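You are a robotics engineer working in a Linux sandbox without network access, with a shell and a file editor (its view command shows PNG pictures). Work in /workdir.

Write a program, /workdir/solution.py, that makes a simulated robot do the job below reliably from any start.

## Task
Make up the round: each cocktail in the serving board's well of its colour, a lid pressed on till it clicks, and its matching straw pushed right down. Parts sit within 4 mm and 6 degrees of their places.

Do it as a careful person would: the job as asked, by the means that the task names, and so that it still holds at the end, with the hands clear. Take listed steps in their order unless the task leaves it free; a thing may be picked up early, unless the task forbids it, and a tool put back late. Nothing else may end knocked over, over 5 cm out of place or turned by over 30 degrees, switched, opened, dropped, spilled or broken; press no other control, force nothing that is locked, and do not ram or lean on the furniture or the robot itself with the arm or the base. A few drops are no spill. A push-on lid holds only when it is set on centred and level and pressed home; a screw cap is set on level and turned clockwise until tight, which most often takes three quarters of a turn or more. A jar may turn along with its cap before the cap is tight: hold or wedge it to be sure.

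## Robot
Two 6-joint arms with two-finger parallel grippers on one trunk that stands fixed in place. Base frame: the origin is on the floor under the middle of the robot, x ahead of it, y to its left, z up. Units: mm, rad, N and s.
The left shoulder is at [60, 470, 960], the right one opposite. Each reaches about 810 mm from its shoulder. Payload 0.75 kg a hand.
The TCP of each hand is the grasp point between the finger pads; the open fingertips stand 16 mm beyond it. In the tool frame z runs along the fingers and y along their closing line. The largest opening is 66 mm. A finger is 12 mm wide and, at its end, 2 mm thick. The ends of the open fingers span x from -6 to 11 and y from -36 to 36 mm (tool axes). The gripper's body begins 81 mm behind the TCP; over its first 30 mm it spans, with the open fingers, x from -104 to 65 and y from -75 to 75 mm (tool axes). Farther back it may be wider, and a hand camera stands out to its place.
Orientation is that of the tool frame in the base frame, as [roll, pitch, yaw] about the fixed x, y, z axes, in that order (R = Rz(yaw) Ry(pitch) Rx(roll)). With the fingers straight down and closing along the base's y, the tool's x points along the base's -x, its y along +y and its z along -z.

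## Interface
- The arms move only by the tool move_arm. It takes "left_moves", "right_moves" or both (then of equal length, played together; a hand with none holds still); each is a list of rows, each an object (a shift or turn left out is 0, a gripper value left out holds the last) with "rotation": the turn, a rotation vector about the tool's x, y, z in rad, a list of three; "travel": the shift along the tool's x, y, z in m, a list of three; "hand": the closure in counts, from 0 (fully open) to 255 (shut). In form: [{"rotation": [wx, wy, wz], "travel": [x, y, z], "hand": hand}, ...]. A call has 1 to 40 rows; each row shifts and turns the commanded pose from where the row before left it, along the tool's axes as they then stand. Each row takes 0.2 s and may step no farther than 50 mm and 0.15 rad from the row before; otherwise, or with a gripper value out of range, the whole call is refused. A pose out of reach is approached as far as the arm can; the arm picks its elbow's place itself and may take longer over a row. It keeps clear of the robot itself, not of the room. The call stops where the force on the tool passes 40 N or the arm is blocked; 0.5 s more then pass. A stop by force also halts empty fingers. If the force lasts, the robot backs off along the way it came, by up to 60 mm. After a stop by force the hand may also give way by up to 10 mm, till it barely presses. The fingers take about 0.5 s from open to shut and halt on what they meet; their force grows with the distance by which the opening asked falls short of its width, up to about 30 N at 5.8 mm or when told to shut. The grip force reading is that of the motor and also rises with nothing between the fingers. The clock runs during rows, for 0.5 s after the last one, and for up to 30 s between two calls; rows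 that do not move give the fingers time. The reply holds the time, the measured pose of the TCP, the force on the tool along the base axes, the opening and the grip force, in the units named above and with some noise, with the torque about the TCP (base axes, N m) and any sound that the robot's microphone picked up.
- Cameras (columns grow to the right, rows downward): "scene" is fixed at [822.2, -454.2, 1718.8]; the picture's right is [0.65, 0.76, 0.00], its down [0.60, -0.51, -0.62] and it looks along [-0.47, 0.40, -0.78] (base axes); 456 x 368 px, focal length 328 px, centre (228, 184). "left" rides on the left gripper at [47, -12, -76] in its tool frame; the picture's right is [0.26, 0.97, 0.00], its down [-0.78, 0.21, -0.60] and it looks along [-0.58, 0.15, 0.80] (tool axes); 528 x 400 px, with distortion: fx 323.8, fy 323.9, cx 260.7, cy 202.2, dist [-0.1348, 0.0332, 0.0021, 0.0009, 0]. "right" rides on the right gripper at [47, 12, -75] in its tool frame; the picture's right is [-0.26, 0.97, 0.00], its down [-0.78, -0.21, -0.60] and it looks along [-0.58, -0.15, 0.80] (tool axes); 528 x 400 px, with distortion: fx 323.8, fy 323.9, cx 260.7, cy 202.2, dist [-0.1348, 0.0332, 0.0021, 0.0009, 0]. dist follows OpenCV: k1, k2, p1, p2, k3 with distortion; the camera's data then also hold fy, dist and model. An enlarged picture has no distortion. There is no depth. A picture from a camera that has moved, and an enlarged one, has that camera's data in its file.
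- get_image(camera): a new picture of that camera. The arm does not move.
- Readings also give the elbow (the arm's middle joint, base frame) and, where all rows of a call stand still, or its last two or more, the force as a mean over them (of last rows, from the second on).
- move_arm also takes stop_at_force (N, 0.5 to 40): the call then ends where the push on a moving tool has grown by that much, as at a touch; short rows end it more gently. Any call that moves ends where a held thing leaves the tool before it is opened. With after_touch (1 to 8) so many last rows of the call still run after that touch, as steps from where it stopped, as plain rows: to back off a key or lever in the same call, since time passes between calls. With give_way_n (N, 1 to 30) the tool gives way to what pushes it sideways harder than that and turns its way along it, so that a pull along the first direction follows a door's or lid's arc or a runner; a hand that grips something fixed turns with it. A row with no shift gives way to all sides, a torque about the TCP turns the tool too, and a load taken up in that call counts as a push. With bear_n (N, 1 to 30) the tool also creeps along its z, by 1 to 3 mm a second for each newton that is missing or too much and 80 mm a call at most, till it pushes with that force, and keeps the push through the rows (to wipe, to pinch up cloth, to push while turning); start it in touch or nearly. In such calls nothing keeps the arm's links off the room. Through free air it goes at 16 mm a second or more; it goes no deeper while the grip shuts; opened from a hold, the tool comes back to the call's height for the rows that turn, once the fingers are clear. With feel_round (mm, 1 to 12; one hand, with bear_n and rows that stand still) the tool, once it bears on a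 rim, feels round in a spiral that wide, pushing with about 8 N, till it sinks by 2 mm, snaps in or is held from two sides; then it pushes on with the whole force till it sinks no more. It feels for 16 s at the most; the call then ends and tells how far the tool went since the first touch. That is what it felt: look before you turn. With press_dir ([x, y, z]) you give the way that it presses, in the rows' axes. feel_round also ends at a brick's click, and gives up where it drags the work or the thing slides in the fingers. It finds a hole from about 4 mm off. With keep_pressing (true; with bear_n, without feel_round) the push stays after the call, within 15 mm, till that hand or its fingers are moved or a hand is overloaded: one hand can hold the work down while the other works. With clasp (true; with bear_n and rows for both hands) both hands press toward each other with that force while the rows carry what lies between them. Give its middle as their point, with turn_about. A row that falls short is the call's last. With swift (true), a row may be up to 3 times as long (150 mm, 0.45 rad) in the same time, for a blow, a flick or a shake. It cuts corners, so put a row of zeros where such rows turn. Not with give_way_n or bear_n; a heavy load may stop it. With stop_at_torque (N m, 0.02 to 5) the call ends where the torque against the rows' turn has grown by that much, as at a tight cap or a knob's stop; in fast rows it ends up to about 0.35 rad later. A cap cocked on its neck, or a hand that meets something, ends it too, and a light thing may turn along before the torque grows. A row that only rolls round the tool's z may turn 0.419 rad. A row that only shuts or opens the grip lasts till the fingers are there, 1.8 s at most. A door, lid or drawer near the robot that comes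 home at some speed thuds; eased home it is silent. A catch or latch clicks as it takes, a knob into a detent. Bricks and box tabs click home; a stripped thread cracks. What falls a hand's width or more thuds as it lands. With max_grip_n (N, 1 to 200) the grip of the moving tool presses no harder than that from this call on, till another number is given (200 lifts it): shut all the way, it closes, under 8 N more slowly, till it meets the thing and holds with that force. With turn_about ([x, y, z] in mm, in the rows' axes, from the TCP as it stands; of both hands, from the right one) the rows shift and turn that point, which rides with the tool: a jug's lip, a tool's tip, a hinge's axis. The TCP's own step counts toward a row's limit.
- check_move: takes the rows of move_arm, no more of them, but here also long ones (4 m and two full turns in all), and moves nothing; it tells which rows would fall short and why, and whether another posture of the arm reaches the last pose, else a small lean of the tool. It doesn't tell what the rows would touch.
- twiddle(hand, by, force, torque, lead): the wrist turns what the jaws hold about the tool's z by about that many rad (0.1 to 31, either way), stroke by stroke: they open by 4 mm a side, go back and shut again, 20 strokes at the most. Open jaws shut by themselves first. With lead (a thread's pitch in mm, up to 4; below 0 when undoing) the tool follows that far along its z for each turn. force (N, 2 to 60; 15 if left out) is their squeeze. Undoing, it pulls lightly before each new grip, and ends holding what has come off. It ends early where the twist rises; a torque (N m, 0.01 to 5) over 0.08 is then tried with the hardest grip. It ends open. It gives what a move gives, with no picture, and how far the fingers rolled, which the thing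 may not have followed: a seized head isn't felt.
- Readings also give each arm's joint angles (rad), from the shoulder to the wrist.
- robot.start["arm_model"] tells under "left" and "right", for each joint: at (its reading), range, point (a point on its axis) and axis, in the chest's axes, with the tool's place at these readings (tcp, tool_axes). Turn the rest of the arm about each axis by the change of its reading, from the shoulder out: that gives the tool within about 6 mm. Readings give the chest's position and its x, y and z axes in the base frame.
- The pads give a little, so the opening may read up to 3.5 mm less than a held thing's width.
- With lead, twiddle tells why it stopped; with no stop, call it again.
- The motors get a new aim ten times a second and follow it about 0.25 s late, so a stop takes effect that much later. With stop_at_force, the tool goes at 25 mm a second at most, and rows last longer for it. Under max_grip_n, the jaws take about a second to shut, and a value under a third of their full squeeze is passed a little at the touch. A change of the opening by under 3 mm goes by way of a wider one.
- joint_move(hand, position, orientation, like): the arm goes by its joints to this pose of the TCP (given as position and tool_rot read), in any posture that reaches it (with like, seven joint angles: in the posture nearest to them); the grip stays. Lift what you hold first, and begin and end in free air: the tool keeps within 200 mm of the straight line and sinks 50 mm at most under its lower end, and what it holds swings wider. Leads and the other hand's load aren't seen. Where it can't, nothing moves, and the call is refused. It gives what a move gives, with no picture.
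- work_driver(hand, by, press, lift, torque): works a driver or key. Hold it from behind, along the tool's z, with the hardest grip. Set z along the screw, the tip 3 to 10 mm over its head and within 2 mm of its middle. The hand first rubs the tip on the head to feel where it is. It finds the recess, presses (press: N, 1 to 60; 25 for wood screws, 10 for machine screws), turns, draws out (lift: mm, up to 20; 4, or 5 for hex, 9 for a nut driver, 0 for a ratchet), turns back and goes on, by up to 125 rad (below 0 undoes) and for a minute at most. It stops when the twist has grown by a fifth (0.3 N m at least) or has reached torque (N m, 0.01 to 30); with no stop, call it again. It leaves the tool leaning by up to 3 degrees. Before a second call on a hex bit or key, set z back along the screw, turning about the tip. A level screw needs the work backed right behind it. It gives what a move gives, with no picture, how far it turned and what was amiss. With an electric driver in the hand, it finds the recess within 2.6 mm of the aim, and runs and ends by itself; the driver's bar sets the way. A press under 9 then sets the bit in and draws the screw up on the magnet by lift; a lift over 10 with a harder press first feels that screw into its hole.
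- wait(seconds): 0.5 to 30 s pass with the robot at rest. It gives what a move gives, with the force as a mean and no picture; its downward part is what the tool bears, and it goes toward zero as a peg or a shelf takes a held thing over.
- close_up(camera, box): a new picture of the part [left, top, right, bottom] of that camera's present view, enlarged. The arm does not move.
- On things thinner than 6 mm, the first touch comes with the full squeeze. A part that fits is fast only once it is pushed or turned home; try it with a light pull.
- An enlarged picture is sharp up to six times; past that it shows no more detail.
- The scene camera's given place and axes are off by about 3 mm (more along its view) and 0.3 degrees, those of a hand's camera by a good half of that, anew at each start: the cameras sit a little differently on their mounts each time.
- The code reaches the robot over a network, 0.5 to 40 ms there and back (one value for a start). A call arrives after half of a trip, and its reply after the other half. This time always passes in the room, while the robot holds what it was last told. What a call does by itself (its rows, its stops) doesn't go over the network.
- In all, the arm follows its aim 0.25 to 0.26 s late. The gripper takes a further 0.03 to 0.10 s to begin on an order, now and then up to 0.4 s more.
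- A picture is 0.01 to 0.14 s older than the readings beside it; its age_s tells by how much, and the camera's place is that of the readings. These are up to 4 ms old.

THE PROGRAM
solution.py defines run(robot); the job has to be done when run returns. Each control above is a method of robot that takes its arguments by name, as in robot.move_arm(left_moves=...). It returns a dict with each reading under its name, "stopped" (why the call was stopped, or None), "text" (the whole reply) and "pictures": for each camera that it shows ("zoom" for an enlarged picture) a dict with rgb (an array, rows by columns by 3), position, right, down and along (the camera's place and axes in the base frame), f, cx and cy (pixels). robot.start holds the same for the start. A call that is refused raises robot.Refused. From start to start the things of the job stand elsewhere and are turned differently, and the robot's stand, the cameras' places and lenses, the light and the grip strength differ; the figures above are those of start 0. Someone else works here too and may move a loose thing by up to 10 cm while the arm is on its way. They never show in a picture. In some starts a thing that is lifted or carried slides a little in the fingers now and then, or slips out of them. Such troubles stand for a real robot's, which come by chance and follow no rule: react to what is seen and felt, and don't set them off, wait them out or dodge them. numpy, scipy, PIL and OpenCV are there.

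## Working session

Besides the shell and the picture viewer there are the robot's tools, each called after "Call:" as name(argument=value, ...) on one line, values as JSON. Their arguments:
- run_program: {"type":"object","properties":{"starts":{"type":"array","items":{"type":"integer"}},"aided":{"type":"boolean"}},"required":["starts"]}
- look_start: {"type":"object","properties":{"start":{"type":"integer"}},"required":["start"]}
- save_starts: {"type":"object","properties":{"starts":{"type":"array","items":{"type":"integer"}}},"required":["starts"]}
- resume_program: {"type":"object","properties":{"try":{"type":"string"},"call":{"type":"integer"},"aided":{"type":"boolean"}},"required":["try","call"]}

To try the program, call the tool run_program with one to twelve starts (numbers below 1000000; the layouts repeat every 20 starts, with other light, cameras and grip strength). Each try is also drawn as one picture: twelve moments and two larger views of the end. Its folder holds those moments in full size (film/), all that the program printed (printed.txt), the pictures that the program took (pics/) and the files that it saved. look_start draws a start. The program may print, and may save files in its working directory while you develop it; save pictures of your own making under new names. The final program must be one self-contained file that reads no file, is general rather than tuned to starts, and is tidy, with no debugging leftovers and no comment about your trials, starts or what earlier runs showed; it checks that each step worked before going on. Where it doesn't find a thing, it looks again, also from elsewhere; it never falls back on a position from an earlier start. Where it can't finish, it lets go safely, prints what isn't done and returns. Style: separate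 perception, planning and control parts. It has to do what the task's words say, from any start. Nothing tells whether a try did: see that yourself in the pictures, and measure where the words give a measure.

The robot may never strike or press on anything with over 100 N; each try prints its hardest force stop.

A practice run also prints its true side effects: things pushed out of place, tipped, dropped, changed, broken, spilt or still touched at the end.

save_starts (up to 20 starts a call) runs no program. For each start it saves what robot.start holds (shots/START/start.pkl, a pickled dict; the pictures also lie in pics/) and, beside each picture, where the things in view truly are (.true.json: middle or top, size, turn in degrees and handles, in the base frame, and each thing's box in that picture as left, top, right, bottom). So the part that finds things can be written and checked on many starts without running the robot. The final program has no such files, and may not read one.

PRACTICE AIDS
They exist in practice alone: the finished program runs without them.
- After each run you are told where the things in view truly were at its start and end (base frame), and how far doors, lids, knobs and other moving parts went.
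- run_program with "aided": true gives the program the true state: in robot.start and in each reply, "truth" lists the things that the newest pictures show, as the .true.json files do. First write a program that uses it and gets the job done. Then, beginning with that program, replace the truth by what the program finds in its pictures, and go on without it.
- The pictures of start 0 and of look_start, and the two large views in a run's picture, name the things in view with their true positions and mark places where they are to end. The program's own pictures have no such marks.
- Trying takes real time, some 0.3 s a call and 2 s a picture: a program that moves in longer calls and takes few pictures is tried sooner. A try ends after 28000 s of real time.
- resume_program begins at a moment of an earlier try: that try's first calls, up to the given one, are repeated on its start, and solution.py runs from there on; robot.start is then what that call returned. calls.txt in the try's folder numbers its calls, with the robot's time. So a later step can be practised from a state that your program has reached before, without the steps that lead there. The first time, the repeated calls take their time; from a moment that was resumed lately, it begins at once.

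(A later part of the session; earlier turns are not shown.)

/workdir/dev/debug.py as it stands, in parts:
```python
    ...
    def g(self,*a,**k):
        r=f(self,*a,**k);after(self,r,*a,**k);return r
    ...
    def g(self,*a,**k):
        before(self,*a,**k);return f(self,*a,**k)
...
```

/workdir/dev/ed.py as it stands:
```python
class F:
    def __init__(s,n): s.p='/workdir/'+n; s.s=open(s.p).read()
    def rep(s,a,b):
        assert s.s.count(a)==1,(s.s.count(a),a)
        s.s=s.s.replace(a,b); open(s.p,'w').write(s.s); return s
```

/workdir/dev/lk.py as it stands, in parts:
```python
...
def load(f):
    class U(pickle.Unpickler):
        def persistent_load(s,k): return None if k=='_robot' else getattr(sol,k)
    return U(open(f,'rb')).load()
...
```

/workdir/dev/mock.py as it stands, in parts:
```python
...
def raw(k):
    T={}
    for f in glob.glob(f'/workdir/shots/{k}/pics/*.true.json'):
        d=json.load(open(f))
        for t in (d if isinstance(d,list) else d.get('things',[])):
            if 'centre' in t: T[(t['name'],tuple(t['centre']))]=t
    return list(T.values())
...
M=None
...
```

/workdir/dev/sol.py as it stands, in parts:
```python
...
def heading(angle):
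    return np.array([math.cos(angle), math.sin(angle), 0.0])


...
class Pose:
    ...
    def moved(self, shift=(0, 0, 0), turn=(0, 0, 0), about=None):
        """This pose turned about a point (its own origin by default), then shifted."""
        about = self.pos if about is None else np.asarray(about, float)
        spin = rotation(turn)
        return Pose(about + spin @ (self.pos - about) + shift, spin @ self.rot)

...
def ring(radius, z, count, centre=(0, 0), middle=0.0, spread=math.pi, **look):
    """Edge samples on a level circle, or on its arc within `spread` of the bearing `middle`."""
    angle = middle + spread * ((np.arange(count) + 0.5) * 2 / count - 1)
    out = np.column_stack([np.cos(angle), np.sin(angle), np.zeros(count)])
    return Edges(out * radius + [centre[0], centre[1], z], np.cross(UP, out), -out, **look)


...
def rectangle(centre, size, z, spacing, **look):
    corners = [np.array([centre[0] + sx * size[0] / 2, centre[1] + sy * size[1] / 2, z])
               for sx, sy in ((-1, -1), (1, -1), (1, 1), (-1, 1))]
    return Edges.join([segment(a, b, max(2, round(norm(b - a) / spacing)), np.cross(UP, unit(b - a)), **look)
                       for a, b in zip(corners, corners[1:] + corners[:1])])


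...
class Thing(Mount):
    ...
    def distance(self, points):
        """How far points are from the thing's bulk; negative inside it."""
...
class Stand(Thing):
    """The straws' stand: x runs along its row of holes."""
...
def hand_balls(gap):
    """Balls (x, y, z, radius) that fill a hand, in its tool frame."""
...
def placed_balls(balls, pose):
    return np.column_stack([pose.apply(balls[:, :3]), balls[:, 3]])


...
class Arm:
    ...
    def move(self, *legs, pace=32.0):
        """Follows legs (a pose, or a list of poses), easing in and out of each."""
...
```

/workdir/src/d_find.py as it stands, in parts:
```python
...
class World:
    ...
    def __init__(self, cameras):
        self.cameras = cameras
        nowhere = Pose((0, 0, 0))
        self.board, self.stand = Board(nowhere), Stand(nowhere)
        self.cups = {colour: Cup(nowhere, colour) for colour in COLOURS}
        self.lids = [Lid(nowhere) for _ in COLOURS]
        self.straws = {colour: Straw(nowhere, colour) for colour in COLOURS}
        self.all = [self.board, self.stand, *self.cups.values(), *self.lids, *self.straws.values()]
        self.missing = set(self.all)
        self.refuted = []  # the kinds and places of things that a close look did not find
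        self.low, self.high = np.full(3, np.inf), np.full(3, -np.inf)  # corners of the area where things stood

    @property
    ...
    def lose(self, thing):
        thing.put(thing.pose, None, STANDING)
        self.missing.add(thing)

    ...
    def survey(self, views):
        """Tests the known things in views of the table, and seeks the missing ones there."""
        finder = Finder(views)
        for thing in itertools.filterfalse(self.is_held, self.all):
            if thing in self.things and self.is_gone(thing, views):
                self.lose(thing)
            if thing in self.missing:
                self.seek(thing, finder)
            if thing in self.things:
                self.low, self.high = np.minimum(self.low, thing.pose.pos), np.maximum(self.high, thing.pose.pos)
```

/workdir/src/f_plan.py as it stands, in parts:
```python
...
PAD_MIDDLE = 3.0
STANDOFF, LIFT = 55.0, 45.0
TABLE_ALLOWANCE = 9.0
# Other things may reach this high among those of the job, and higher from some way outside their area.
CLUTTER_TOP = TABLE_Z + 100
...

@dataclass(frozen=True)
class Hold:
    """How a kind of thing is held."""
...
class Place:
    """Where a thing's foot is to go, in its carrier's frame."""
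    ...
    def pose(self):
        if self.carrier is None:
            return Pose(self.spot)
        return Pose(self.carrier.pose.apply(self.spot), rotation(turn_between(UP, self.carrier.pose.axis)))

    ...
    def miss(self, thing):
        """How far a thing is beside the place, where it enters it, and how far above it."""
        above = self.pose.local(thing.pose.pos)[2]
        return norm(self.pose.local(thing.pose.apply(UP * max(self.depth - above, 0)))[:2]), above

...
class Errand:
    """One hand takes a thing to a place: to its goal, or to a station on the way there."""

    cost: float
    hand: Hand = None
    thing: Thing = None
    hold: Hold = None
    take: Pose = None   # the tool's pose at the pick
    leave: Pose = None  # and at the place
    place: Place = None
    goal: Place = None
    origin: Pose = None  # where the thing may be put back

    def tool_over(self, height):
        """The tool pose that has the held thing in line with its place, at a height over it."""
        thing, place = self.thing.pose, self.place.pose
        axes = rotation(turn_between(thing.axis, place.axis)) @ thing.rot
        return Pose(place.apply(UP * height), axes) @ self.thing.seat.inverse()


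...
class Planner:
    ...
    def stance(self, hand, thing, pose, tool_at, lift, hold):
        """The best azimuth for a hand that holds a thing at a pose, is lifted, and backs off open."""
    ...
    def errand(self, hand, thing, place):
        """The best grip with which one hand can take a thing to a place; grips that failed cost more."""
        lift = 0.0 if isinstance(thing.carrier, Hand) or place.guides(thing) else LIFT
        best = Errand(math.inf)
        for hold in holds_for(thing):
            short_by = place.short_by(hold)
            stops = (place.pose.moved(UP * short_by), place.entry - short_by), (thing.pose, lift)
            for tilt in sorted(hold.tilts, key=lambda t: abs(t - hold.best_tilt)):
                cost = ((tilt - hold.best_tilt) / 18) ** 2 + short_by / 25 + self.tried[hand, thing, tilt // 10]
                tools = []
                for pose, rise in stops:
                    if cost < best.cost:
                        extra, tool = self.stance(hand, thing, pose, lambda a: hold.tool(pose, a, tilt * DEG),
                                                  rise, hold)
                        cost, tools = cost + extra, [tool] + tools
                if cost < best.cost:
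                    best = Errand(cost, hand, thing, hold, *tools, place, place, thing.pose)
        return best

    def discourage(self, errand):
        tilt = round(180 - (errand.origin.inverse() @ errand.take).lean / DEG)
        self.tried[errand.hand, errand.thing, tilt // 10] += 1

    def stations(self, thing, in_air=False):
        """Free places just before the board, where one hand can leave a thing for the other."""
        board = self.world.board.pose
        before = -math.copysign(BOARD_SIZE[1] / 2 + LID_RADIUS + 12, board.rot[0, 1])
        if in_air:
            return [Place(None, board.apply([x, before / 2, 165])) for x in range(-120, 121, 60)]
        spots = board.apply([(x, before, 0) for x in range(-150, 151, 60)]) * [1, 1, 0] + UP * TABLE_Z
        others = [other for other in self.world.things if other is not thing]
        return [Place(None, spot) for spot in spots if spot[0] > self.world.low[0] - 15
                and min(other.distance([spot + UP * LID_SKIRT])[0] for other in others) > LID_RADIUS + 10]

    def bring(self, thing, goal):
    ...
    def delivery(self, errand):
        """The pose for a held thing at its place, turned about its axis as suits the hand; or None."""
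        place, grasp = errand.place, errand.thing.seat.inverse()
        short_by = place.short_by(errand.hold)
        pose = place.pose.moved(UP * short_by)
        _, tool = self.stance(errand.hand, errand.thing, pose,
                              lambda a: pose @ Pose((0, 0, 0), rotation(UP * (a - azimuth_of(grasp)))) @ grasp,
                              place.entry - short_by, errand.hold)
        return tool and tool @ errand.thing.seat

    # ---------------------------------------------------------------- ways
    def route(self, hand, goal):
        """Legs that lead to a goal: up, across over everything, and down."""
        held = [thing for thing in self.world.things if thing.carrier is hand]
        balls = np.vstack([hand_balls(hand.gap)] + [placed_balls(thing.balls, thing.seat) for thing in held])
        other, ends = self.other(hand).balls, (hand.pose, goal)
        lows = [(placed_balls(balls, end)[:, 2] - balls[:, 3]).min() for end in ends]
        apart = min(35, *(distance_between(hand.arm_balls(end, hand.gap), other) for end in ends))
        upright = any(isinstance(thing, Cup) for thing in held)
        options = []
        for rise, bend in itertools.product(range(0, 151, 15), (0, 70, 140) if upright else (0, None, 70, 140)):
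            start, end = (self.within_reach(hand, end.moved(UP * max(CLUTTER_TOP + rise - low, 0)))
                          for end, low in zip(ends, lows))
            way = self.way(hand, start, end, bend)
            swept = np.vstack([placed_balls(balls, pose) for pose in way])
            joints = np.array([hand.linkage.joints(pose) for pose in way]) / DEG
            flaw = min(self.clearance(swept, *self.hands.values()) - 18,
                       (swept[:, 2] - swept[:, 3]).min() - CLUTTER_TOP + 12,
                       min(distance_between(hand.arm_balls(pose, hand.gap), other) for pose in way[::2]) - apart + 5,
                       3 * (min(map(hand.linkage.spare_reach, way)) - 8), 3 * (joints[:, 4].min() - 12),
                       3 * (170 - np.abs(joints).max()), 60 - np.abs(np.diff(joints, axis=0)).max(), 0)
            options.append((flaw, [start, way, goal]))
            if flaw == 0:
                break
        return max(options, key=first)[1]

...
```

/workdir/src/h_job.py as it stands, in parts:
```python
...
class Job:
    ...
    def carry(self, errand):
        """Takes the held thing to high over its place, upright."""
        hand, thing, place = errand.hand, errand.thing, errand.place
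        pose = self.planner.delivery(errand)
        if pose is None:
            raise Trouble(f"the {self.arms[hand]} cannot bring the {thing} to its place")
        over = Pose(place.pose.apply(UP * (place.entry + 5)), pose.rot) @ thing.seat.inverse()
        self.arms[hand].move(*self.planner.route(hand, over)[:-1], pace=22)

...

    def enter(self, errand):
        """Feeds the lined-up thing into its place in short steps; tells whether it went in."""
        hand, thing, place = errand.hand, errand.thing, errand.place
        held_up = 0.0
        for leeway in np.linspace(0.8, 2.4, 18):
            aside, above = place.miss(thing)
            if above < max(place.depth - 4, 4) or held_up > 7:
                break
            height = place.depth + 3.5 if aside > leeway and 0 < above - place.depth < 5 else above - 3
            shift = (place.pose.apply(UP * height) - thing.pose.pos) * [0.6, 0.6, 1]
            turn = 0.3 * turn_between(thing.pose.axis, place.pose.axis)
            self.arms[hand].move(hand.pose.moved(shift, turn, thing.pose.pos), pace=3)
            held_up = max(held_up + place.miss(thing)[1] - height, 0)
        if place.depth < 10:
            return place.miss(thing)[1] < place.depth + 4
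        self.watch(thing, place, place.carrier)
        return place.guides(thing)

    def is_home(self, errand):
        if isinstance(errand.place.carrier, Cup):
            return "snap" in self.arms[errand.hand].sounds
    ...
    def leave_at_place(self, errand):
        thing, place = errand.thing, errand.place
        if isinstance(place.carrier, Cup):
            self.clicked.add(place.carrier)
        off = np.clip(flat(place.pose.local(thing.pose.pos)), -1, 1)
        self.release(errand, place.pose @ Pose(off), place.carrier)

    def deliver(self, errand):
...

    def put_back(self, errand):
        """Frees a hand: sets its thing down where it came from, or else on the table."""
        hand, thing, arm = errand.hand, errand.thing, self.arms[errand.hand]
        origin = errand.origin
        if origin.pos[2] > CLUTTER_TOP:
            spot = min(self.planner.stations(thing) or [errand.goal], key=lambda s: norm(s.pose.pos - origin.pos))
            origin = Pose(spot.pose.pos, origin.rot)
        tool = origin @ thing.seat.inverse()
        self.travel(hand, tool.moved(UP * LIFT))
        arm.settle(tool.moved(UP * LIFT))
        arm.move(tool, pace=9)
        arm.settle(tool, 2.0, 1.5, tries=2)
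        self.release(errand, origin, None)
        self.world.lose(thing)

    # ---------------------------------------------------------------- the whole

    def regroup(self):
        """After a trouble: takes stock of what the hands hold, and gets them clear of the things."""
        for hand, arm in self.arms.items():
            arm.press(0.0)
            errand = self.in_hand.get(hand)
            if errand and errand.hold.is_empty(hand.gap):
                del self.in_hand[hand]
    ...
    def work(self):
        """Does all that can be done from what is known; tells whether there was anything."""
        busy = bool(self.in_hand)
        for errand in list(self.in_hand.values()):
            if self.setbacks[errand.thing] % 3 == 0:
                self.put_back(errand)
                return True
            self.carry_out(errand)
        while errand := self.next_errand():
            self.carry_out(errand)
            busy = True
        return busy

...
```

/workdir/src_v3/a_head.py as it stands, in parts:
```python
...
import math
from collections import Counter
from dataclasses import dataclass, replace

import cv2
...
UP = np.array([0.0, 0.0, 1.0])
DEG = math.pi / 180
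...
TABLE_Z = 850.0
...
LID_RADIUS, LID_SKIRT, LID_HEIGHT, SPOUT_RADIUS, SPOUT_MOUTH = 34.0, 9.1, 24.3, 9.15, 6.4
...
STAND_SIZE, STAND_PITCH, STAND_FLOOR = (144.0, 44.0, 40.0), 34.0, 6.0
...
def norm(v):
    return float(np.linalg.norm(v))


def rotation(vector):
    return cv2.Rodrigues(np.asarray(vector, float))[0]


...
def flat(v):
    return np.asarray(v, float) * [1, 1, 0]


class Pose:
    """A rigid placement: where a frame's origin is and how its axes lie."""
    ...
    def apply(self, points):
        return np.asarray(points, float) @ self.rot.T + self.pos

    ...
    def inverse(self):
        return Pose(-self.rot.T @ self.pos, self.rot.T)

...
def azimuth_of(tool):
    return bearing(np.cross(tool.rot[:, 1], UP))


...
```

View /workdir/runs/023_start36/film.png

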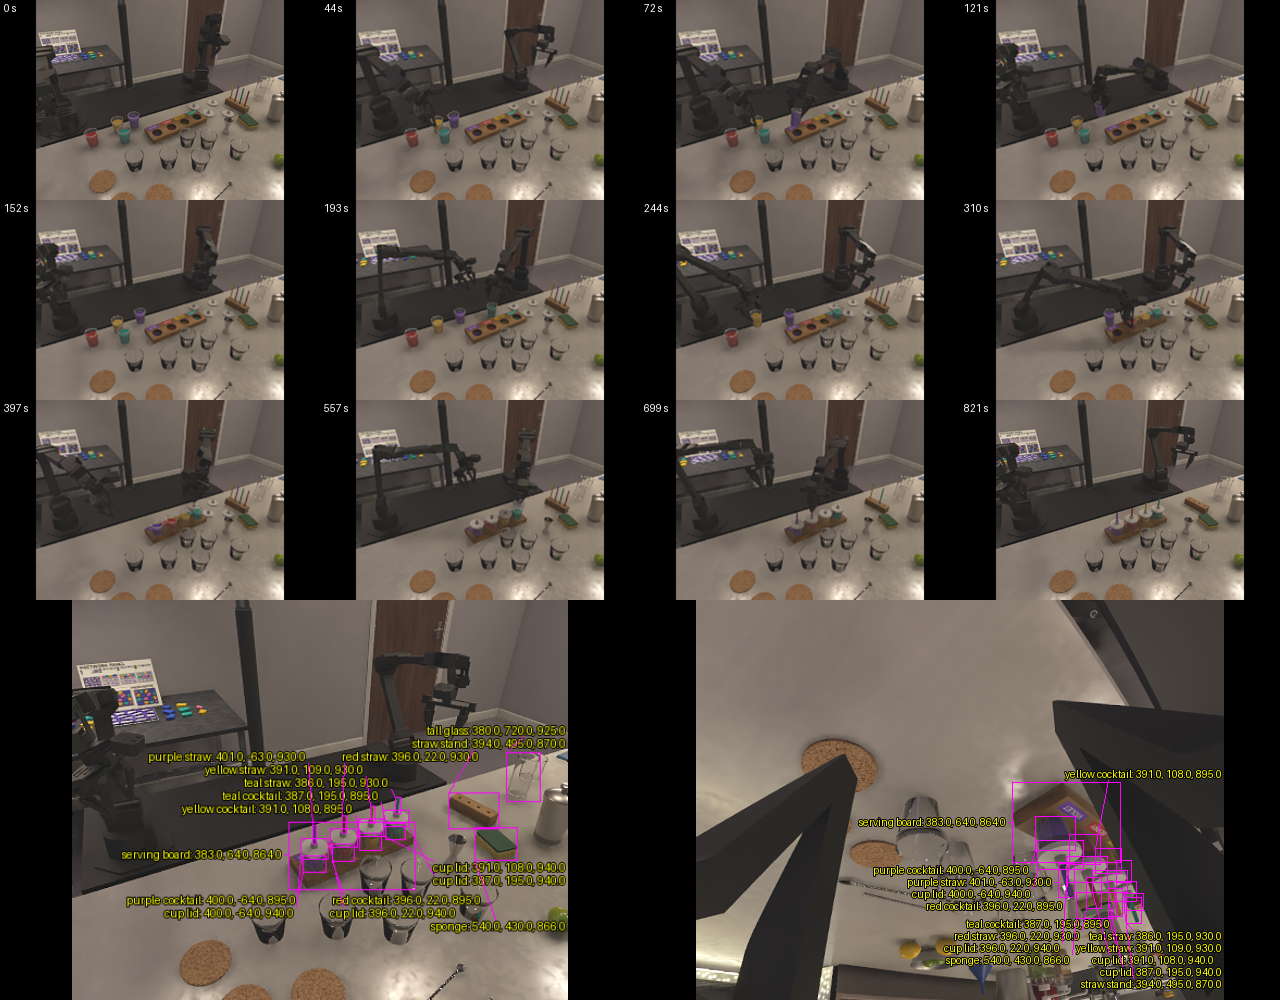

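```bash
cd /workdir/dev; cat mock.py bgmock.sh util.py; grep -h "try_seats" ../runs/0{16,17,20,23}_*/log.txt | grep -v "\[0. 0. 0.\]" | cut -c1-120
```

```text
"""kinematic mock: tests the planning logic with the truth; no vision, no sag"""
import sys,glob,time
from util import *
import sol
def raw(k):
    T={}
    for f in glob.glob(f'/workdir/shots/{k}/pics/*.true.json'):
        d=json.load(open(f))
        for t in (d if isinstance(d,list) else d.get('things',[])):
            if 'centre' in t: T[(t['name'],tuple(t['centre']))]=t
    return list(T.values())
class Clutter(Thing):
    def __init__(s,t):
        super().__init__(Pose(np.array(t['centre'])-[0,0,t['size'][2]/2],rotation([0,0,t['yaw']*DEG])));s.name=t['name']
        if abs(t['size'][0]-t['size'][1])<4: s.cones=(((t['size'][0]/2,)*2,(0,t['size'][2])),)
        else: s.block=tuple(t['size'])
    def __str__(s): return s.name
class Dummy: pass
class Mock:
    class Refused(Exception): pass
    def __init__(s,k,verbose=False):
        s.start=pickle.load(open(f'/workdir/shots/{k}/start.pkl','rb'));s.R=raw(k);s.v=verbose
        s.pose={x:rd(s.start,x) for x in SIDES};s.gap={x:66. for x in SIDES};s.clock=0;s.job=None;s.worst={};s.calls=0
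        s.clutter=[Clutter(t) for t in s.R if 'size' in t and not any(w in t['name'] for w in('board','stand','cocktail','straw','cup lid'))]
        s.heard=''
    def note(s,key,val,w=''):
        if val<s.worst.get(key,(99,))[0]: s.worst[key]=(val,f'{s.clock:.0f}{w}')
    def check(s,x):
        J=s.job;h=J.hands[x];o=J.hands['left' if x=='right' else 'right']
        B=h.arm_balls(s.pose[x],s.gap[x]);O=o.arm_balls(s.pose[o.side],s.gap[o.side])
        s.note('arms',(cdist(B[:,:3],O[:,:3])-B[:,3:]-O[:,3]).min())
        s.note('reach',h.linkage.spare_reach(s.pose[x]));s.note('wrist',h.linkage.joints(s.pose[x])[4]/DEG)
        held=[t for t in J.world.things if t.carrier is h]
        for t in J.world.things+s.clutter:
            if t.carrier in (h,o) or t is s.target.get(x): continue
            d=t.distance(B[:,:3])-B[:,3];s.note('hand:'+('clutter' if t in s.clutter else 'thing'),d.min(),f'{t}#{d.argmin()}')
            for c in held:
                if not isinstance(t,(Board,Stand)) and norm((t.pose.pos-(s.pose[x]@c.seat).pos)[:2])>6:
                    b=placed_balls(c.balls,s.pose[x]@c.seat);s.note('held:'+type(c).__name__,(t.distance(b[:,:3])-b[:,3]).min())
    target={}
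    def move_arm(s,left_moves=None,right_moves=None,**o):
        s.calls+=1
        for x,rows in(('left',left_moves),('right',right_moves)):
            for r in rows or []:
                assert norm(r['travel'])<=.0501 and norm(r['rotation'])<=.1501
                s.pose[x]=s.pose[x]@Pose(np.array(r['travel'])*1000,rotation(r['rotation']));s.clock+=.2
                g=66*(1-r['hand']/255);t=s.target.get(x)
                s.gap[x]=max(g,{Cup:52.2,Lid:17.3,Straw:6.5}[type(t)]) if t else g
                s.check(x)
        s.clock+=.5
        r={'stopped':None,'text':'','clock':s.clock}
        if s.heard: r['heard']=s.heard;s.heard=''
        for x in SIDES:
            r[x+'_position']=s.pose[x].pos;r[x+'_tool_rot']=Rotation.from_matrix(s.pose[x].rot).as_euler('xyz');r[x+'_finger_gap']=s.gap[x];r[x+'_ft_force']=[0,0,0]
        return r
Arm.SAG=np.zeros(6);Arm.PLAY=np.zeros(6);Arm.GIVE=np.zeros(6)
Cameras.take=lambda s,n:Dummy();Cameras.enlarge=lambda s,*a:Dummy();Cameras.seat_of=staticmethod(lambda p,h:Pose((0,0,0)))
World.moved_neighbours=lambda *a:[];World.look=lambda *a,**k:True;World.sight_hand=lambda *a:True;World.reconcile=lambda w,v:None
M=None
def survey(w,views,**k):
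    if w.things: return
    lids=iter(w.lids)
    T=true_things(M.R)
    if not any(isinstance(t,Stand) for t in T):
        S=np.array([t.pose.pos for t in T if isinstance(t,Straw)]);d=S[np.linalg.norm(S-S[0],axis=1).argmax()]-S[0]
        T.append(Stand(Pose([*S.mean(0)[:2],850],rotation(UP*bearing(d)))))
    for t in sorted(T,key=lambda t:isinstance(t,Straw)):
        m={Board:lambda:w.board,Stand:lambda:w.stand,Cup:lambda:w.cups[t.colour],Lid:lambda:next(lids),Straw:lambda:w.straws[t.colour]}[type(t)]()
        m.put(t.pose,w.stand if isinstance(t,Straw) else None,STANDING);w.missing.discard(m)
    w.board.arrange(('teal','yellow','red','purple'))
    P=np.array([t.pose.pos for t in w.things]);w.low,w.high=P.min(0),P.max(0)
World.survey=survey
_press=Arm.press
def press(a,f,**o):
    J=M.job
    for t in J.world.things:
        if t.carrier is a.hand and f>1:
            p=M.place;d=p.miss(t)[1]
            if d>.1 and d<8: M.pose[a.side]=M.pose[a.side].moved(-UP*d);M.heard='snap' if isinstance(t,Lid) and p.carrier else ''
    return _press(a,f,**o)
Arm.press=press
_sink=Job.sink
def sink(j,e,*a,**k): M.place=e.place;return _sink(j,e,*a,**k)
Job.sink=sink
_pick=Job.pick
def pick(j,e):
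    M.target[e.hand.side]=e.thing;M.log.append(f"{e.hand.side[0].upper()}{(e.thing.colour or '')[:1]}{type(e.thing).__name__[0]}{'' if e.place is e.goal else '*'}{e.cost:.0f}")
    if M.v:print(f'{M.clock:.0f} PICK',e.hand.side,e.thing,e.thing.pose.pos,f'cost {e.cost:.1f} tilt {180-e.take.lean/DEG:.0f} az {azimuth_of(e.take)/DEG:.0f} h {e.hold.height}',e.place.pose.pos)
    return _pick(j,e)
Job.pick=pick
_route=Planner.route
def route(p,h,g,*a,**k):
    r=_route(p,h,g,*a,**k)
    if M.v:print('   route',h.side,h.pose.pos,*[x.pos if isinstance(x,Pose) else x[len(x)//2].pos for x in r])
    return r
Planner.route=route
_ti=Trouble.__init__
def _tinit(s,*a): Exception.__init__(s,*a);M.log.append('TROUBLE:'+a[0])
Trouble.__init__=_tinit
def one(k,v=False):
    global M
    M=Mock(k,v);M.log=[];M.target={};t=time.time()
    M.job=J=Job(M)
    try:J.make_round()
    except Trouble as e:print('  raised',e)
    print(k,' '.join(M.log),J.undone(),f'{M.clock:.0f}s {M.calls}c cpu{time.time()-t:.0f}','|',' '.join(f'{a} {b[0]:.0f}@{b[1]}' for a,b in sorted(M.worst.items())),flush=True)
if __name__=='__main__':
    ks=[int(a) for a in sys.argv[1:] if a!='v']
    for k in ks or range(20): one(k,'v' in sys.argv)
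#!/bin/bash
rm -rf /tmp/mk; mkdir /tmp/mk; cp /workdir/dev/{sol,util,mock}.py /tmp/mk; sed -i "s#/workdir/dev#/tmp/mk#" /tmp/mk/util.py; cd /tmp/mk; nice python mock.py $@ > /tmp/mock.txt 2>&1
import sys,pickle,json;sys.path.insert(0,'/workdir/dev')
from sol import *
np.set_printoptions(precision=1,suppress=True,linewidth=220)
def rd(r,s): return Pose(r[s+'_position'],Rotation.from_euler('xyz',r[s+'_tool_rot']).as_matrix())
def draw(fit,view,k=2,things=None):
    im=cv2.resize(view.rgb,None,fx=k,fy=k,interpolation=cv2.INTER_CUBIC)
    for s in fit.sights([view],things):
        m,c=s.measure(3)
        for p,a,b in zip(s.pixels,m,c):
            cv2.circle(im,tuple(int(v*16) for v in p*k-.5),int(16*max(1,k*.6)),(0,255,0) if abs(a)<1.2 and b>.3 else (255,0,255),-1,cv2.LINE_AA,4)
    return im
def mont(ims,n,f='view/a.png'):
    H=max(i.shape[0] for i in ims); W=max(i.shape[1] for i in ims)
    o=np.zeros((H*((len(ims)+n-1)//n),W*n,3),np.uint8)
    for k,i in enumerate(ims): o[k//n*H:k//n*H+i.shape[0],k%n*W:k%n*W+i.shape[1]]=i
    cv2.imwrite('/workdir/'+f,o[...,::-1])
def true_things(T):
    out=[]
    for t in T:
        n=t['name']
        if 'size' not in t: continue
        p=Pose(np.array(t['centre'])-[0,0,t['size'][2]/2],rotation([0,0,t['yaw']*DEG]))
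        if n=='serving board': out.append(Board(p,('teal','yellow','red','purple')))
        elif n=='straw stand': out.append(Stand(p))
        elif n=='cup lid': out.append(Lid(p))
        elif n.endswith('cocktail'): out.append(Cup(p,n.split()[0]))
        elif n.endswith(' straw'): out.append(Straw(p,n.split()[0]))
    return out
def finger_balls(pose,gap=66):
    b=[]
    for s in(-1,1):
        for z in np.arange(12,-85,-6.):
            t=3+(16-z)*.14
            for x in (-1,1): b.append([2.5+x*(4+(16-z)*.06),s*(gap/2+t*.9),z,t+2])
    b=np.array(b);b[:,:3]=pose.apply(b[:,:3]);return b
  65.3   try_seats 26 purple cup 0.19 -> 0.86 [  3.2 -19.3 -10.6] [ -0.4 -22.6   0.1]
 102.1   try_seats 26 yellow cup 0.39 -> 0.93 [ 2.  -1.5 -7.8] [ 1.9 -2.9 -0.8]
 184.6   try_seats 26 purple cup 0.34 -> 0.90 [ 3.2  1.6 -9.4] [ 1.8 -3.2 -0.7]
 115.9   try_seats 26 yellow cup 0.28 -> 0.92 [  7.3  -0.2 -12.1] [  1.2 -10.4  -0.4]
 200.1   try_seats 26 purple cup 0.22 -> 0.75 [ 19.4   6.8 -12.8] [  0.3 -22.2  -0. ]
  66.7   try_seats 26 teal cup 0.23 -> 0.88 [  4.3   1.8 -11.7] [ 0.4 -6.2 -0.1]
 253.8   try_seats 26 purple cup 0.44 -> 0.93 [ 1.1  0.5 -6.4] [ 0.2 -0.3 -0.1]
```

```bash
cd /workdir; grep -c "try_seats" runs/020_*/log.txt | tr '\n' ' '; echo; for d in runs/0{16,17,20,23}_*; do echo -n "$(basename $d): "; grep -E "enter from" $d/log.txt | sed -E 's/.*gap ([0-9.]+) pinch ([0-9.-]+)/\2/' | tr '\n' ' '; echo; done
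```

```text
runs/020_start18/log.txt:2 runs/020_start20/log.txt:0 runs/020_start21/log.txt:0 runs/020_start22/log.txt:1 runs/020_start23/log.txt:2 runs/020_start25/log.txt:0 runs/020_start26/log.txt:1 runs/020_start28/log.txt:0 runs/020_start29/log.txt:0 runs/020_start30/log.txt:1 runs/020_start31/log.txt:0 runs/020_start32/log.txt:0 
016_start10: 
016_start11: 
016_start2: 
016_start3: 
016_start5: 
016_start6: 
016_start8: 
016_start9: 
017_start12: 
017_start13: 
017_start14: 
017_start15: 
017_start16: 
017_start17: 
017_start18: 
017_start19: 
017_start20: 
017_start21: 
017_start24: 
017_start27: 
020_start18: 52.4 52.8 50.4 51.2 19.4 18.3 20.8 19.9 59.5 127.3 126.9 128.7 
020_start20: 52.5 52.1 52.0 50.4 51.4 20.1 21.1 20.4 18.6 23.3 60.5 73.5 128.2 126.9 
020_start21: 53.2 50.7 51.5 52.1 19.0 20.7 18.2 20.0 20.9 61.4 61.1 126.9 129.2 
020_start22: 53.2 51.5 51.4 51.9 50.3 20.5 19.7 18.8 18.5 61.2 128.5 126.5 126.3 
020_start23: 53.3 53.6 52.6 51.5 53.8 20.0 18.9 18.5 18.8 18.4 62.1 127.9 127.6 129.2 
020_start25: 51.7 52.5 50.5 51.5 21.1 17.8 19.9 18.2 20.3 19.0 61.1 76.4 128.8 127.7 
020_start26: 51.5 52.0 52.3 52.3 18.3 18.5 18.9 18.2 17.8 61.8 60.6 126.9 127.2 
020_start28: 53.3 52.4 51.2 51.9 19.6 20.3 18.5 19.0 62.0 61.5 127.1 127.2 
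020_start29: 48.2 49.6 51.4 52.2 50.8 18.3 19.7 20.0 19.1 61.2 126.5 127.5 127.8 
020_start30: 52.0 53.1 51.1 50.6 20.6 20.5 20.6 20.3 19.7 74.2 74.9 127.1 129.0 
020_start31: 52.8 51.5 51.6 51.5 18.5 20.4 19.6 20.4 19.5 77.7 76.0 128.7 126.6 
020_start32: 52.1 52.1 52.2 52.9 51.5 20.7 18.6 19.1 20.3 19.7 127.7 128.2 127.9 127.4 
023_start33: 52.8 52.1 50.5 51.1 19.3 19.9 17.8 18.8 128.4 127.6 126.0 126.9 
023_start34: 48.2 52.8 50.8 51.8 20.0 19.9 18.7 18.3 21.4 18.8 62.1 61.5 126.2 129.5 
023_start35: 52.2 52.5 51.9 51.6 21.5 19.9 18.3 19.5 61.4 128.5 128.6 128.6 
023_start36: 51.9 50.9 50.5 49.7 50.5 18.7 19.8 23.6 18.6 124.8 125.9 125.4 125.9 
023_start37: 52.8 62.5 51.8 52.3 19.6 19.1 18.8 60.1 127.2 126.6 
023_start38: 50.7 50.3 51.9 64.4 19.7 19.4 19.7 20.9 59.9 126.9 126.8 128.2 
023_start39: 52.0 51.1 50.7 53.0 19.4 18.1 19.2 21.8 19.8 62.2 60.1 127.2 127.5 
023_start40: 53.1 52.3 50.4 51.7 51.1 19.0 18.6 19.5 19.1 20.2 60.7 75.7 127.5 128.4 
023_start41: 52.1 63.0 52.7 65.8 21.7 19.1 18.1 19.4 19.0 61.4 127.7 126.8 64.5 
023_start42: 52.7 52.8 51.0 50.8 52.9 20.2 19.9 19.1 18.5 125.1 127.8 127.4 126.5 
023_start43: 68.1 51.7 51.0 49.5 50.0 19.0 19.1 18.7 18.2 60.3 76.7 126.8 128.2 
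023_start44: 51.6 50.7 50.3 51.3 60.5 19.3 20.2 24.5 18.9 18.3 59.3 60.0 128.2 126.2 
```

```bash
cd /workdir; rm -rf src_v4; cp -r src src_v4; cd dev; python - <<'E'
from ed import F
f=F('src/a_head.py')
f.rep("from collections import Counter\n","from collections import Counter\nfrom contextlib import suppress\n")
f=F('src/d_find.py')
f.rep('''        self.low, self.high = np.full(3, np.inf), np.full(3, -np.inf)  # corners of the area where things stood
''','''        self.first_seen = {}  # where each thing stood when it was first found
        self.low, self.high = np.full(3, np.inf), np.full(3, -np.inf)  # corners of the area where things stood
''')
f.rep('''            if thing in self.things:
                self.low,''','''            if thing in self.things:
                self.first_seen.setdefault(thing, thing.pose.pos)
                self.low,''')
f=F('src/f_plan.py')
f.rep('''STANDOFF, LIFT = 55.0, 45.0
''','''STANDOFF, LIFT = 55.0, 45.0
CUP_SLIP = 15.0  # how far a carried cup may slide down between the fingers
''')
f.rep('''@dataclass
class Errand:''','''def hole_places(stand):
    return [Place(stand, np.array([x, 0, STAND_FLOOR]), STAND_SIZE[2] - STAND_FLOOR, STAND_SIZE[2] + 12)
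            for x in Stand.SLOTS]


@dataclass
class Errand:''')
f.rep('''    hold: Hold = None
    take: Pose = None   # the tool's pose at the pick
''','''    hold: Hold = None
    tilt: int = 0
    take: Pose = None   # the tool's pose at the pick
''')
f.rep('''    goal: Place = None
    origin: Pose = None  # where the thing may be put back
''','''    goal: Place = None
''')
f.rep("Errand(cost, hand, thing, hold, *tools, place, place, thing.pose)","Errand(cost, hand, thing, hold, tilt, *tools, place, place)")
f.rep('''        tilt = round(180 - (errand.origin.inverse() @ errand.take).lean / DEG)
        self.tried[errand.hand, errand.thing, tilt // 10] += 1
''','''        self.tried[errand.hand, errand.thing, errand.tilt // 10] += 1
''')
f.rep('''        """Free places just before the board, where one hand can leave a thing for the other."""
        board = self.world.board.pose
''','''        """Free places to leave a thing at: just before the board, or where a cup or a lid has stood."""
        world, board = self.world, self.world.board.pose
''')
f.rep('''        spots = board.apply([(x, before, 0) for x in range(-150, 151, 60)]) * [1, 1, 0] + UP * TABLE_Z
        others = [other for other in self.world.things if other is not thing]
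        return [Place(None, spot) for spot in spots if spot[0] > self.world.low[0] - 15
                and min(other.distance([spot + UP * LID_SKIRT])[0] for other in others) > LID_RADIUS + 10]
''','''        points = [board.apply([x, before, 0]) for x in range(-150, 151, 60)]
        points += [point for other, point in world.first_seen.items() if isinstance(other, (Cup, Lid))]
        places = [Place(None, flat(point) + UP * TABLE_Z) for point in points if point[0] > world.low[0] - 30]
        return [place for place in places if all(other.distance([place.spot + UP * LID_SKIRT])[0] > LID_RADIUS + 10
                                                 for other in world.things if other is not thing)]
''')
f.rep('''        """The pose for a held thing at its place, turned about its axis as suits the hand; or None."""''',
'''        """The cost of taking a held thing to its place, and its pose there, turned as suits the hand."""''')
f.rep('''        _, tool = self.stance(errand.hand, errand.thing, pose,
                              lambda a: pose @ Pose((0, 0, 0), rotation(UP * (a - azimuth_of(grasp)))) @ grasp,
                              place.entry - short_by, errand.hold)
        return tool and tool @ errand.thing.seat
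''','''        cost, tool = self.stance(errand.hand, errand.thing, pose,
                                 lambda a: pose @ Pose((0, 0, 0), rotation(UP * (a - azimuth_of(grasp)))) @ grasp,
                                 place.entry - short_by, errand.hold)
        return cost, tool and tool @ errand.thing.seat

    def refuge(self, errand):
        """The handiest free place for a held thing that cannot go where it was meant to."""
        world, thing = self.world, errand.thing
        places = self.stations(thing)
        if isinstance(thing, Straw):
            places += [hole for hole in hole_places(world.stand) if not any(map(hole.guides, world.straws.values()))]
        return min(places, default=errand.place, key=lambda place: (
            self.delivery(replace(errand, place=place))[0] + norm(place.pose.pos - thing.pose.pos) / 200 - place.depth))
''')
f.rep('''        balls = np.vstack([hand_balls(hand.gap)] + [placed_balls(thing.balls, thing.seat) for thing in held])
''','''        upright = any(isinstance(thing, Cup) for thing in held)
        balls = np.vstack([hand_balls(hand.gap)] + [placed_balls(thing.balls, thing.seat @ Pose(-UP * slip))
                                                    for thing in held for slip in {0, CUP_SLIP * upright}])
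''')
f.rep('''        upright = any(isinstance(thing, Cup) for thing in held)
        options = []
''','''        options = []
''')
f=F('src/h_job.py')
f.rep("        pose = self.planner.delivery(errand)\n","        _, pose = self.planner.delivery(errand)\n")
f.rep('''    def enter(self, errand):
        """Feeds the lined-up thing into its place in short steps; tells whether it went in."""
''','''    def feed(self, errand):
        """Lowers the lined-up thing in short steps until it has entered its place or is held up."""
''')
f.rep('''            held_up = max(held_up + place.miss(thing)[1] - height, 0)
        if place.depth < 10:
''','''            held_up = max(held_up + place.miss(thing)[1] - height, 0)

    def enter(self, errand):
        """Feeds the lined-up thing into its place; tells whether it went in."""
        thing, place = errand.thing, errand.place
        self.feed(errand)
        if place.depth < 10:
''')
a=f.s.index("    def put_back(self, errand):"); b=f.s.index("    # ---------------------------------------------------------------- the whole")
f.rep(f.s[a:b],'''    def put_back(self, errand):
        """Frees a hand: sets its thing down at a free place, by feel if it does not go by sight."""
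        hand, arm = errand.hand, self.arms[errand.hand]
        errand.place = self.planner.refuge(errand)
        with suppress(Trouble):
            self.deliver(errand)
        if hand in self.in_hand:
            self.carry(errand)
            arm.move(errand.tool_over(errand.place.entry + CUP_SLIP), pace=14)
            self.feed(errand)
            self.leave_at_place(errand)
            self.world.lose(errand.thing)

''')
f.rep('''            if self.setbacks[errand.thing] % 3 == 0:
''','''            if self.setbacks[errand.thing] % 3 == 0 or self.planner.delivery(errand)[0] == math.inf:
''')
f=F('dev/mock.py')
f.rep("    P=np.array([t.pose.pos for t in w.things]);","    w.first_seen={t:t.pose.pos for t in w.things}\n    P=np.array([t.pose.pos for t in w.things]);")
E
./build.sh; timeout 550 bash -c '(python mock.py 0 1 2 3 4 5 6 7 8 9 > /tmp/a.txt 2>&1 &  python mock.py 10 11 12 13 14 15 16 17 18 19 > /tmp/b.txt 2>&1; wait)'; cat /tmp/a.txt /tmp/b.txt | cut -c1-330
```

```text
0 RtC*4 LtC0 RyC1 RrC0 RpC0 LL*6 RL2 LL4 LL2 LL2 LrS*14 RrS6 LpS*15 RpS6 LyS0 LtS0 [] 498s 277c cpu56 | arms 9@333 hand:clutter 74@228jigger#1 hand:thing 4@372yellow straw#35 held:Cup 26@96 held:Lid 18@272 held:Straw 18@399 reach 26@88 wrist 23@343
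1 RtC3 RyC0 RrC0 RpC0 RL6 LL*6 RL2 LL5 LL3 LpS*15 RpS6 LyS2 LtS0 LrS10 [] 458s 257c cpu82 | arms 9@311 hand:clutter 48@75plastic cup#30 hand:thing 3@295yellow straw#34 held:Cup 26@104 held:Lid 18@276 held:Straw 26@298 reach 9@429 wrist 16@320
2 RtC*4 LtC0 RyC1 RrC0 RpC0 LL3 LL2 LL2 LL2 LpS*11 RpS6 LrS2 LyS0 LtS0 [] 455s 249c cpu42 | arms 13@309 hand:clutter 40@20plastic cup#30 hand:thing 6@193purple cup#4 held:Cup 26@129 held:Lid 18@219 held:Straw 18@319 reach 13@311 wrist 27@327
3 RtC*4 LtC0 RyC1 RrC0 RpC0 LL5 LL3 LL2 LL2 LrS*13 RrS6 LpS*13 RpS6 LyS0 LtS0 [] 462s 257c cpu48 | arms 10@300 hand:thing 6@190purple cup#4 held:Cup 26@95 held:Lid 18@215 held:Straw 18@365 reach 18@88 wrist 22@309
4 RtC*4 LtC0 RyC1 RrC0 RpC0 LL*6 RL2 LL5 LL3 LL2 LrS*15 RrS6 LpS*15 RpS6 LyS1 LtS0 [] 495s 278c cpu69 | arms 9@385 hand:clutter 54@103plastic cup#30 hand:thing 3@369yellow straw#35 held:Cup 26@157 held:Lid 19@272 held:Straw 25@370 reach 12@90 wrist 15@396
5 RtC3 RyC0 RrC0 RpC0 LL*6 RL2 LL6 LL3 LL2 LrS*14 RrS6 LpS*14 RpS6 LyS1 LtS0 [] 468s 260c cpu61 | arms 9@360 hand:clutter 73@90coaster#0 hand:thing 5@344yellow straw#35 held:Cup 26@106 held:Lid 18@220 held:Straw 25@293 reach 13@32 wrist 16@370
6 RtC1 RyC0 RrC0 RpC0 RL6 LL3 LL2 LL2 LrS*11 RrS6 LpS*11 RpS6 LyS0 LtS0 [] 446s 244c cpu58 | arms 10@284 hand:clutter 69@180jigger#25 hand:thing 6@164purple cup#4 held:Cup 26@126 held:Lid 18@193 held:Straw 25@324 reach 14@149 wrist 15@348
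7 RtC3 RyC0 RrC0 RpC0 LL5 LL2 LL2 LL3 LpS7 LrS4 LyS0 LtS0 [] 408s 228c cpu38 | arms 46@83 hand:clutter 80@77plastic cup#36 hand:thing 4@299teal straw#35 held:Cup 26@104 held:Lid 19@189 held:Straw 20@265 reach 13@64 wrist 24@292
8 RtC0 RyC0 RrC0 RpC0 RL5 LL4 LL2 LL3 LrS*11 RrS6 LpS*12 RpS6 LyS0 LtS0 [] 441s 244c cpu67 | arms 13@280 hand:clutter 34@73plastic cup#30 hand:thing 6@193red cup#4 held:Cup 26@126 held:Lid 18@246 held:Straw 20@291 reach 12@282 wrist 26@305
10 RtC3 RyC0 RrC0 RpC0 LL*6 RL2 LL4 LL2 LL2 LrS*13 RrS6 LpS*13 RpS6 LyS0 LtS0 [] 462s 260c cpu73 | arms 10@354 hand:clutter 89@229jigger#66 hand:thing 6@218red cup#4 held:Cup 26@104 held:Lid 18@242 held:Straw 25@289 reach 12@32 wrist 20@311
11 RtC1 RyC0 RrC0 RpC0 RL2 LL*6 RL2 LL4 LL2 LrS*11 RrS6 LpS*11 RpS6 LyS0 LtS0 [] 477s 265c cpu59 | arms 13@368 hand:clutter 43@75plastic cup#30 hand:thing 6@251red cup#4 held:Cup 27@131 held:Lid 18@278 held:Straw 20@324 reach 16@29 wrist 28@331
12 RtC*4 LtC0 RyC1 RrC0 RpC0 LL*6 RL2 LL4 LL2 LL2 LpS12 LrS10 LyS0 LtS0 [] 464s 261c cpu56 | arms 47@140 hand:clutter 58@230jigger#1 hand:thing 3@356teal straw#25 held:Cup 26@158 held:Lid 19@271 held:Straw 25@323 reach 14@91 wrist 27@340
13 RtC1 RyC0 RrC0 RpC0 RL5 LL3 LL2 LL2 LrS*11 RrS6 LpS*11 RpS6 LyS0 LtS0 [] 438s 242c cpu55 | arms 10@333 hand:clutter 52@73plastic cup#36 hand:thing 6@162purple cup#4 held:Cup 26@129 held:Lid 18@218 held:Straw 18@342 reach 12@150 wrist 17@289
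14 RtC0 RyC0 RrC0 RpC0 RL3 LL*6 RL2 LL*6 RL2 LL3 LrS*13 RrS6 LpS*12 RpS6 LyS2 LtS0 [] 505s 281c cpu81 | arms 19@394 hand:clutter 62@75plastic cup#30 hand:thing 3@323teal straw#35 held:Cup 26@130 held:Lid 18@216 held:Straw 25@382 reach 22@31 wrist 13@405
15 RtC1 RyC0 RrC0 RpC0 RL4 LL3 LL2 LL3 LpS*11 RpS6 LrS7 LyS0 LtS0 [] 437s 239c cpu50 | arms 10@285 hand:clutter 63@74plastic cup#30 hand:thing 3@325teal straw#35 held:Cup 26@69 held:Lid 18@220 held:Straw 20@270 reach 9@337 wrist 22@311
16 RtC*4 LtC0 RyC1 RrC0 RpC0 LL3 LL2 LL2 LL2 LpS*11 RpS6 LrS2 LyS0 LtS0 [] 449s 248c cpu43 | arms 13@305 hand:clutter 99@20plastic cup#30 hand:thing 6@188purple cup#4 held:Cup 26@126 held:Lid 18@217 held:Straw 24@348 reach 15@308 wrist 13@330
17 RtC1 RyC0 RrC0 RpC0 RL3 LL*6 RL2 LL3 LL4 LrS*11 RrS6 LpS*11 RpS6 LyS0 LtS0 [] 472s 265c cpu71 | arms 10@316 hand:clutter 53@80plastic cup#30 hand:thing 6@166red cup#4 held:Cup 26@134 held:Lid 18@283 held:Straw 24@304 reach 13@33 wrist 27@336
18 RtC1 RyC0 RrC0 RpC0 LL4 LL2 LL2 LL2 LpS*11 RpS6 LrS3 LyS0 LtS0 [] 431s 238c cpu39 | arms 20@280 hand:clutter 61@23plastic cup#0 hand:thing 6@165purple cup#4 held:Cup 26@73 held:Lid 18@245 held:Straw 21@266 reach 18@31 wrist 12@290
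```

```bash
cd /workdir/dev; python - <<'E'
from ed import F
f=F('dev/mock.py')
f.rep("s.start=pickle.load(open(f'/workdir/shots/{k}/start.pkl','rb'));s.R=raw(k);s.v=verbose","s.k=k;k%=20;s.start=pickle.load(open(f'/workdir/shots/{k}/start.pkl','rb'));s.R=raw(k);s.v=verbose")
f.rep("    for t in sorted(T,key=lambda t:isinstance(t,Straw)):","""    if M.k>=20: jumble(T,np.random.default_rng(M.k))
    for t in sorted(T,key=lambda t:isinstance(t,Straw)):""")
f.rep("def survey(w,views,**k):","""def jumble(T,g):
    edge=min(min(t.pose.pos[0] for t in T)-20,[t for t in T if isinstance(t,Board)][0].pose.pos[0]-110)
    def pts(t):
        if t.block: return t.pose.apply(rectangle((0,0),t.block,8,8.).points)
        return t.pose.apply(ring(34 if isinstance(t,Lid) else 30,8,16).points)
    def shift(t,d,turn=0):
        grp=[t]+[u for u in T if isinstance(u,Straw) and isinstance(t,Stand)]
        for _ in range(30):
            old=[u.pose for u in grp];v=heading(g.uniform(0,7))*d*g.uniform(.5,1);r=UP*turn*DEG*g.uniform(-1,1);c=t.pose.pos
            for u in grp:u.pose=u.pose.moved(v,r,c)
            if t.pose.pos[0]>edge and all(o.distance(pts(t)).min()>(15 if isinstance(o,Cup) else 10) for o in T+M.clutter if o not in grp and not isinstance(o,Straw)):return
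            for u,o in zip(grp,old):u.pose=o
    off=[g.uniform(-12,12),g.uniform(-15,15),0]
    for t in T+M.clutter:t.pose=t.pose.moved(off)
    for t in T:
        if not isinstance(t,Straw):shift(t,20,{Board:3,Stand:15}.get(type(t),0))
    L=[t for t in T if isinstance(t,(Cup,Lid))]
    for i in g.choice(len(L),2):shift(L[i],100)
def survey(w,views,**k):""")
E
cat > bgmock.sh <<'E'
#!/bin/bash
# bgmock.sh first last : two workers -> /tmp/mock0.txt /tmp/mock1.txt
rm -rf /tmp/mk; mkdir /tmp/mk; cp /workdir/dev/{sol,util,mock}.py /tmp/mk; sed -i "s#/workdir/dev#/tmp/mk#" /tmp/mk/util.py; cd /tmp/mk
export OMP_NUM_THREADS=1 OPENBLAS_NUM_THREADS=1
nice python mock.py $(seq $1 2 $2) > /tmp/mock0.txt 2>&1 &
nice python mock.py $(seq $(($1+1)) 2 $2) > /tmp/mock1.txt 2>&1 &
wait
E
./bgmock.sh 20 79
```

```text
Still running in the background as job /tmp/bash_jobs.1000/55639d55ee6d (pid 7139).
```

```bash
cat /tmp/mock0.txt /tmp/mock1.txt | wc -l; cat /tmp/mock0.txt /tmp/mock1.txt | grep -E "TROUBLE|\['|Error|raised" | cut -c1-420; cd /workdir; grep -E "seek|PICK|TROUBLE|FAULT" runs/022_start2/log.txt | tail -8 | cut -c1-150;  grep -E "seek|PICK|TROUBLE|FAULT" runs/022_start17/log.txt | tail -22 | cut -c1-150
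```

```text
42
  38.1 PICK right yellow cup cost 0.7 tilt 35 az 67 h 52.0 to board [393.8  95.1 856. ] True
  82.9 PICK left lid cost 2.2 tilt 15 az -39 h 20.0 to yellow cup [393.5  94.6 928.4] True
 122.9 PICK left yellow straw cost 0.0 tilt 35 az 8 h 128.0 to lid [393.7  93.7 860.1] True
 143.7 FAULT dropped yellow straw share 0.39 at [308.7, 445.4, 1114.4] gap 0.0
 143.7 TROUBLE the left arm was stopped: the held thing left the tool
 158.3   seek yellow straw [242.4 473.5 855.8] ln88.5 T[-0.4  4.5 -1.8]/90 on None 
 190.5   seek yellow straw [366.8 224.5 854.3] ln89.8 T[-35.8  57.5  65.7]/0 on None MISSING
 199.8   seek yellow straw [367.3 223.4 854.1] ln89.9 T[-36.3  58.6  65.9]/0 on None 
 210.4 PICK left yellow straw cost 1.3 tilt 10 az -60 h 122.0 to lid [390.3 -48.8 860.4] True
 216.3 TROUBLE the yellow straw is not where it was
 228.7   seek yellow straw [367.3 223.4 854.1] ln89.9 T[-36.3  58.6  65.9]/0 on None MISSING
 237.4   seek yellow straw [367.3 223.4 854.1] ln89.9 T[-36.3  58.6  65.9]/0 on None MISSING
 242.2   seek yellow straw [367.3 223.4 854.1] ln89.9 T[-36.3  58.6  65.9]/0 on None MISSING
 247.1   seek yellow straw [367.3 223.4 854.1] ln89.9 T[-36.3  58.6  65.9]/0 on None MISSING
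 253.4   seek yellow straw [367.3 223.4 854.1] ln89.9 T[-36.3  58.6  65.9]/0 on None MISSING
 263.1   seek yellow straw [367.3 223.4 854.1] ln89.9 T[-36.3  58.6  65.9]/0 on None MISSING
 267.9   seek yellow straw [367.3 223.4 854.1] ln89.9 T[-36.3  58.6  65.9]/0 on None MISSING
 272.2   seek yellow straw [367.3 223.4 854.1] ln89.9 T[-36.3  58.6  65.9]/0 on None MISSING
 278.3   seek yellow straw [367.3 223.4 854.1] ln89.9 T[-36.3  58.6  65.9]/0 on None MISSING
 284.9   seek yellow straw [367.3 223.4 854.1] ln89.9 T[-36.3  58.6  65.9]/0 on None MISSING
 293.9   seek yellow straw [367.3 223.4 854.1] ln89.9 T[-36.3  58.6  65.9]/0 on None MISSING
 298.4   seek yellow straw [367.3 223.4 854.1] ln89.9 T[-36.3  58.6  65.9]/0 on None MISSING
 303.0   seek yellow straw [367.3 223.4 854.1] ln89.9 T[-36.3  58.6  65.9]/0 on None MISSING
 309.4   seek yellow straw [367.3 223.4 854.1] ln89.9 T[-36.3  58.6  65.9]/0 on None MISSING
 318.7   seek yellow straw [367.3 223.4 854.1] ln89.9 T[-36.3  58.6  65.9]/0 on None MISSING
 323.8   seek yellow straw [367.3 223.4 854.1] ln89.9 T[-36.3  58.6  65.9]/0 on None MISSING
 328.2   seek yellow straw [367.3 223.4 854.1] ln89.9 T[-36.3  58.6  65.9]/0 on None MISSING
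 334.4   seek yellow straw [367.3 223.4 854.1] ln89.9 T[-36.3  58.6  65.9]/0 on None MISSING
```

```bash
cd /workdir; for f in runs/0{20,23}_*/log.txt; do awk -v f=$(dirname $f | xargs basename) '/PICK/{n=0} / look /{n++; if(n==1 && $0 ~ /\[[a-z ]+ 0\.[0-2][0-9]\/[0-9]+\]/){s=$0; sub(/ \[ ?[0-9-].*m[0-9.]+\/[0-9]+/,"",s); print f, s}}' $f; done | cut -c1-200
```

```text
023_start36  321.1  look f40 FAILED purple cup [purple straw 0.26/61] [yellow straw 0.31/61]
```

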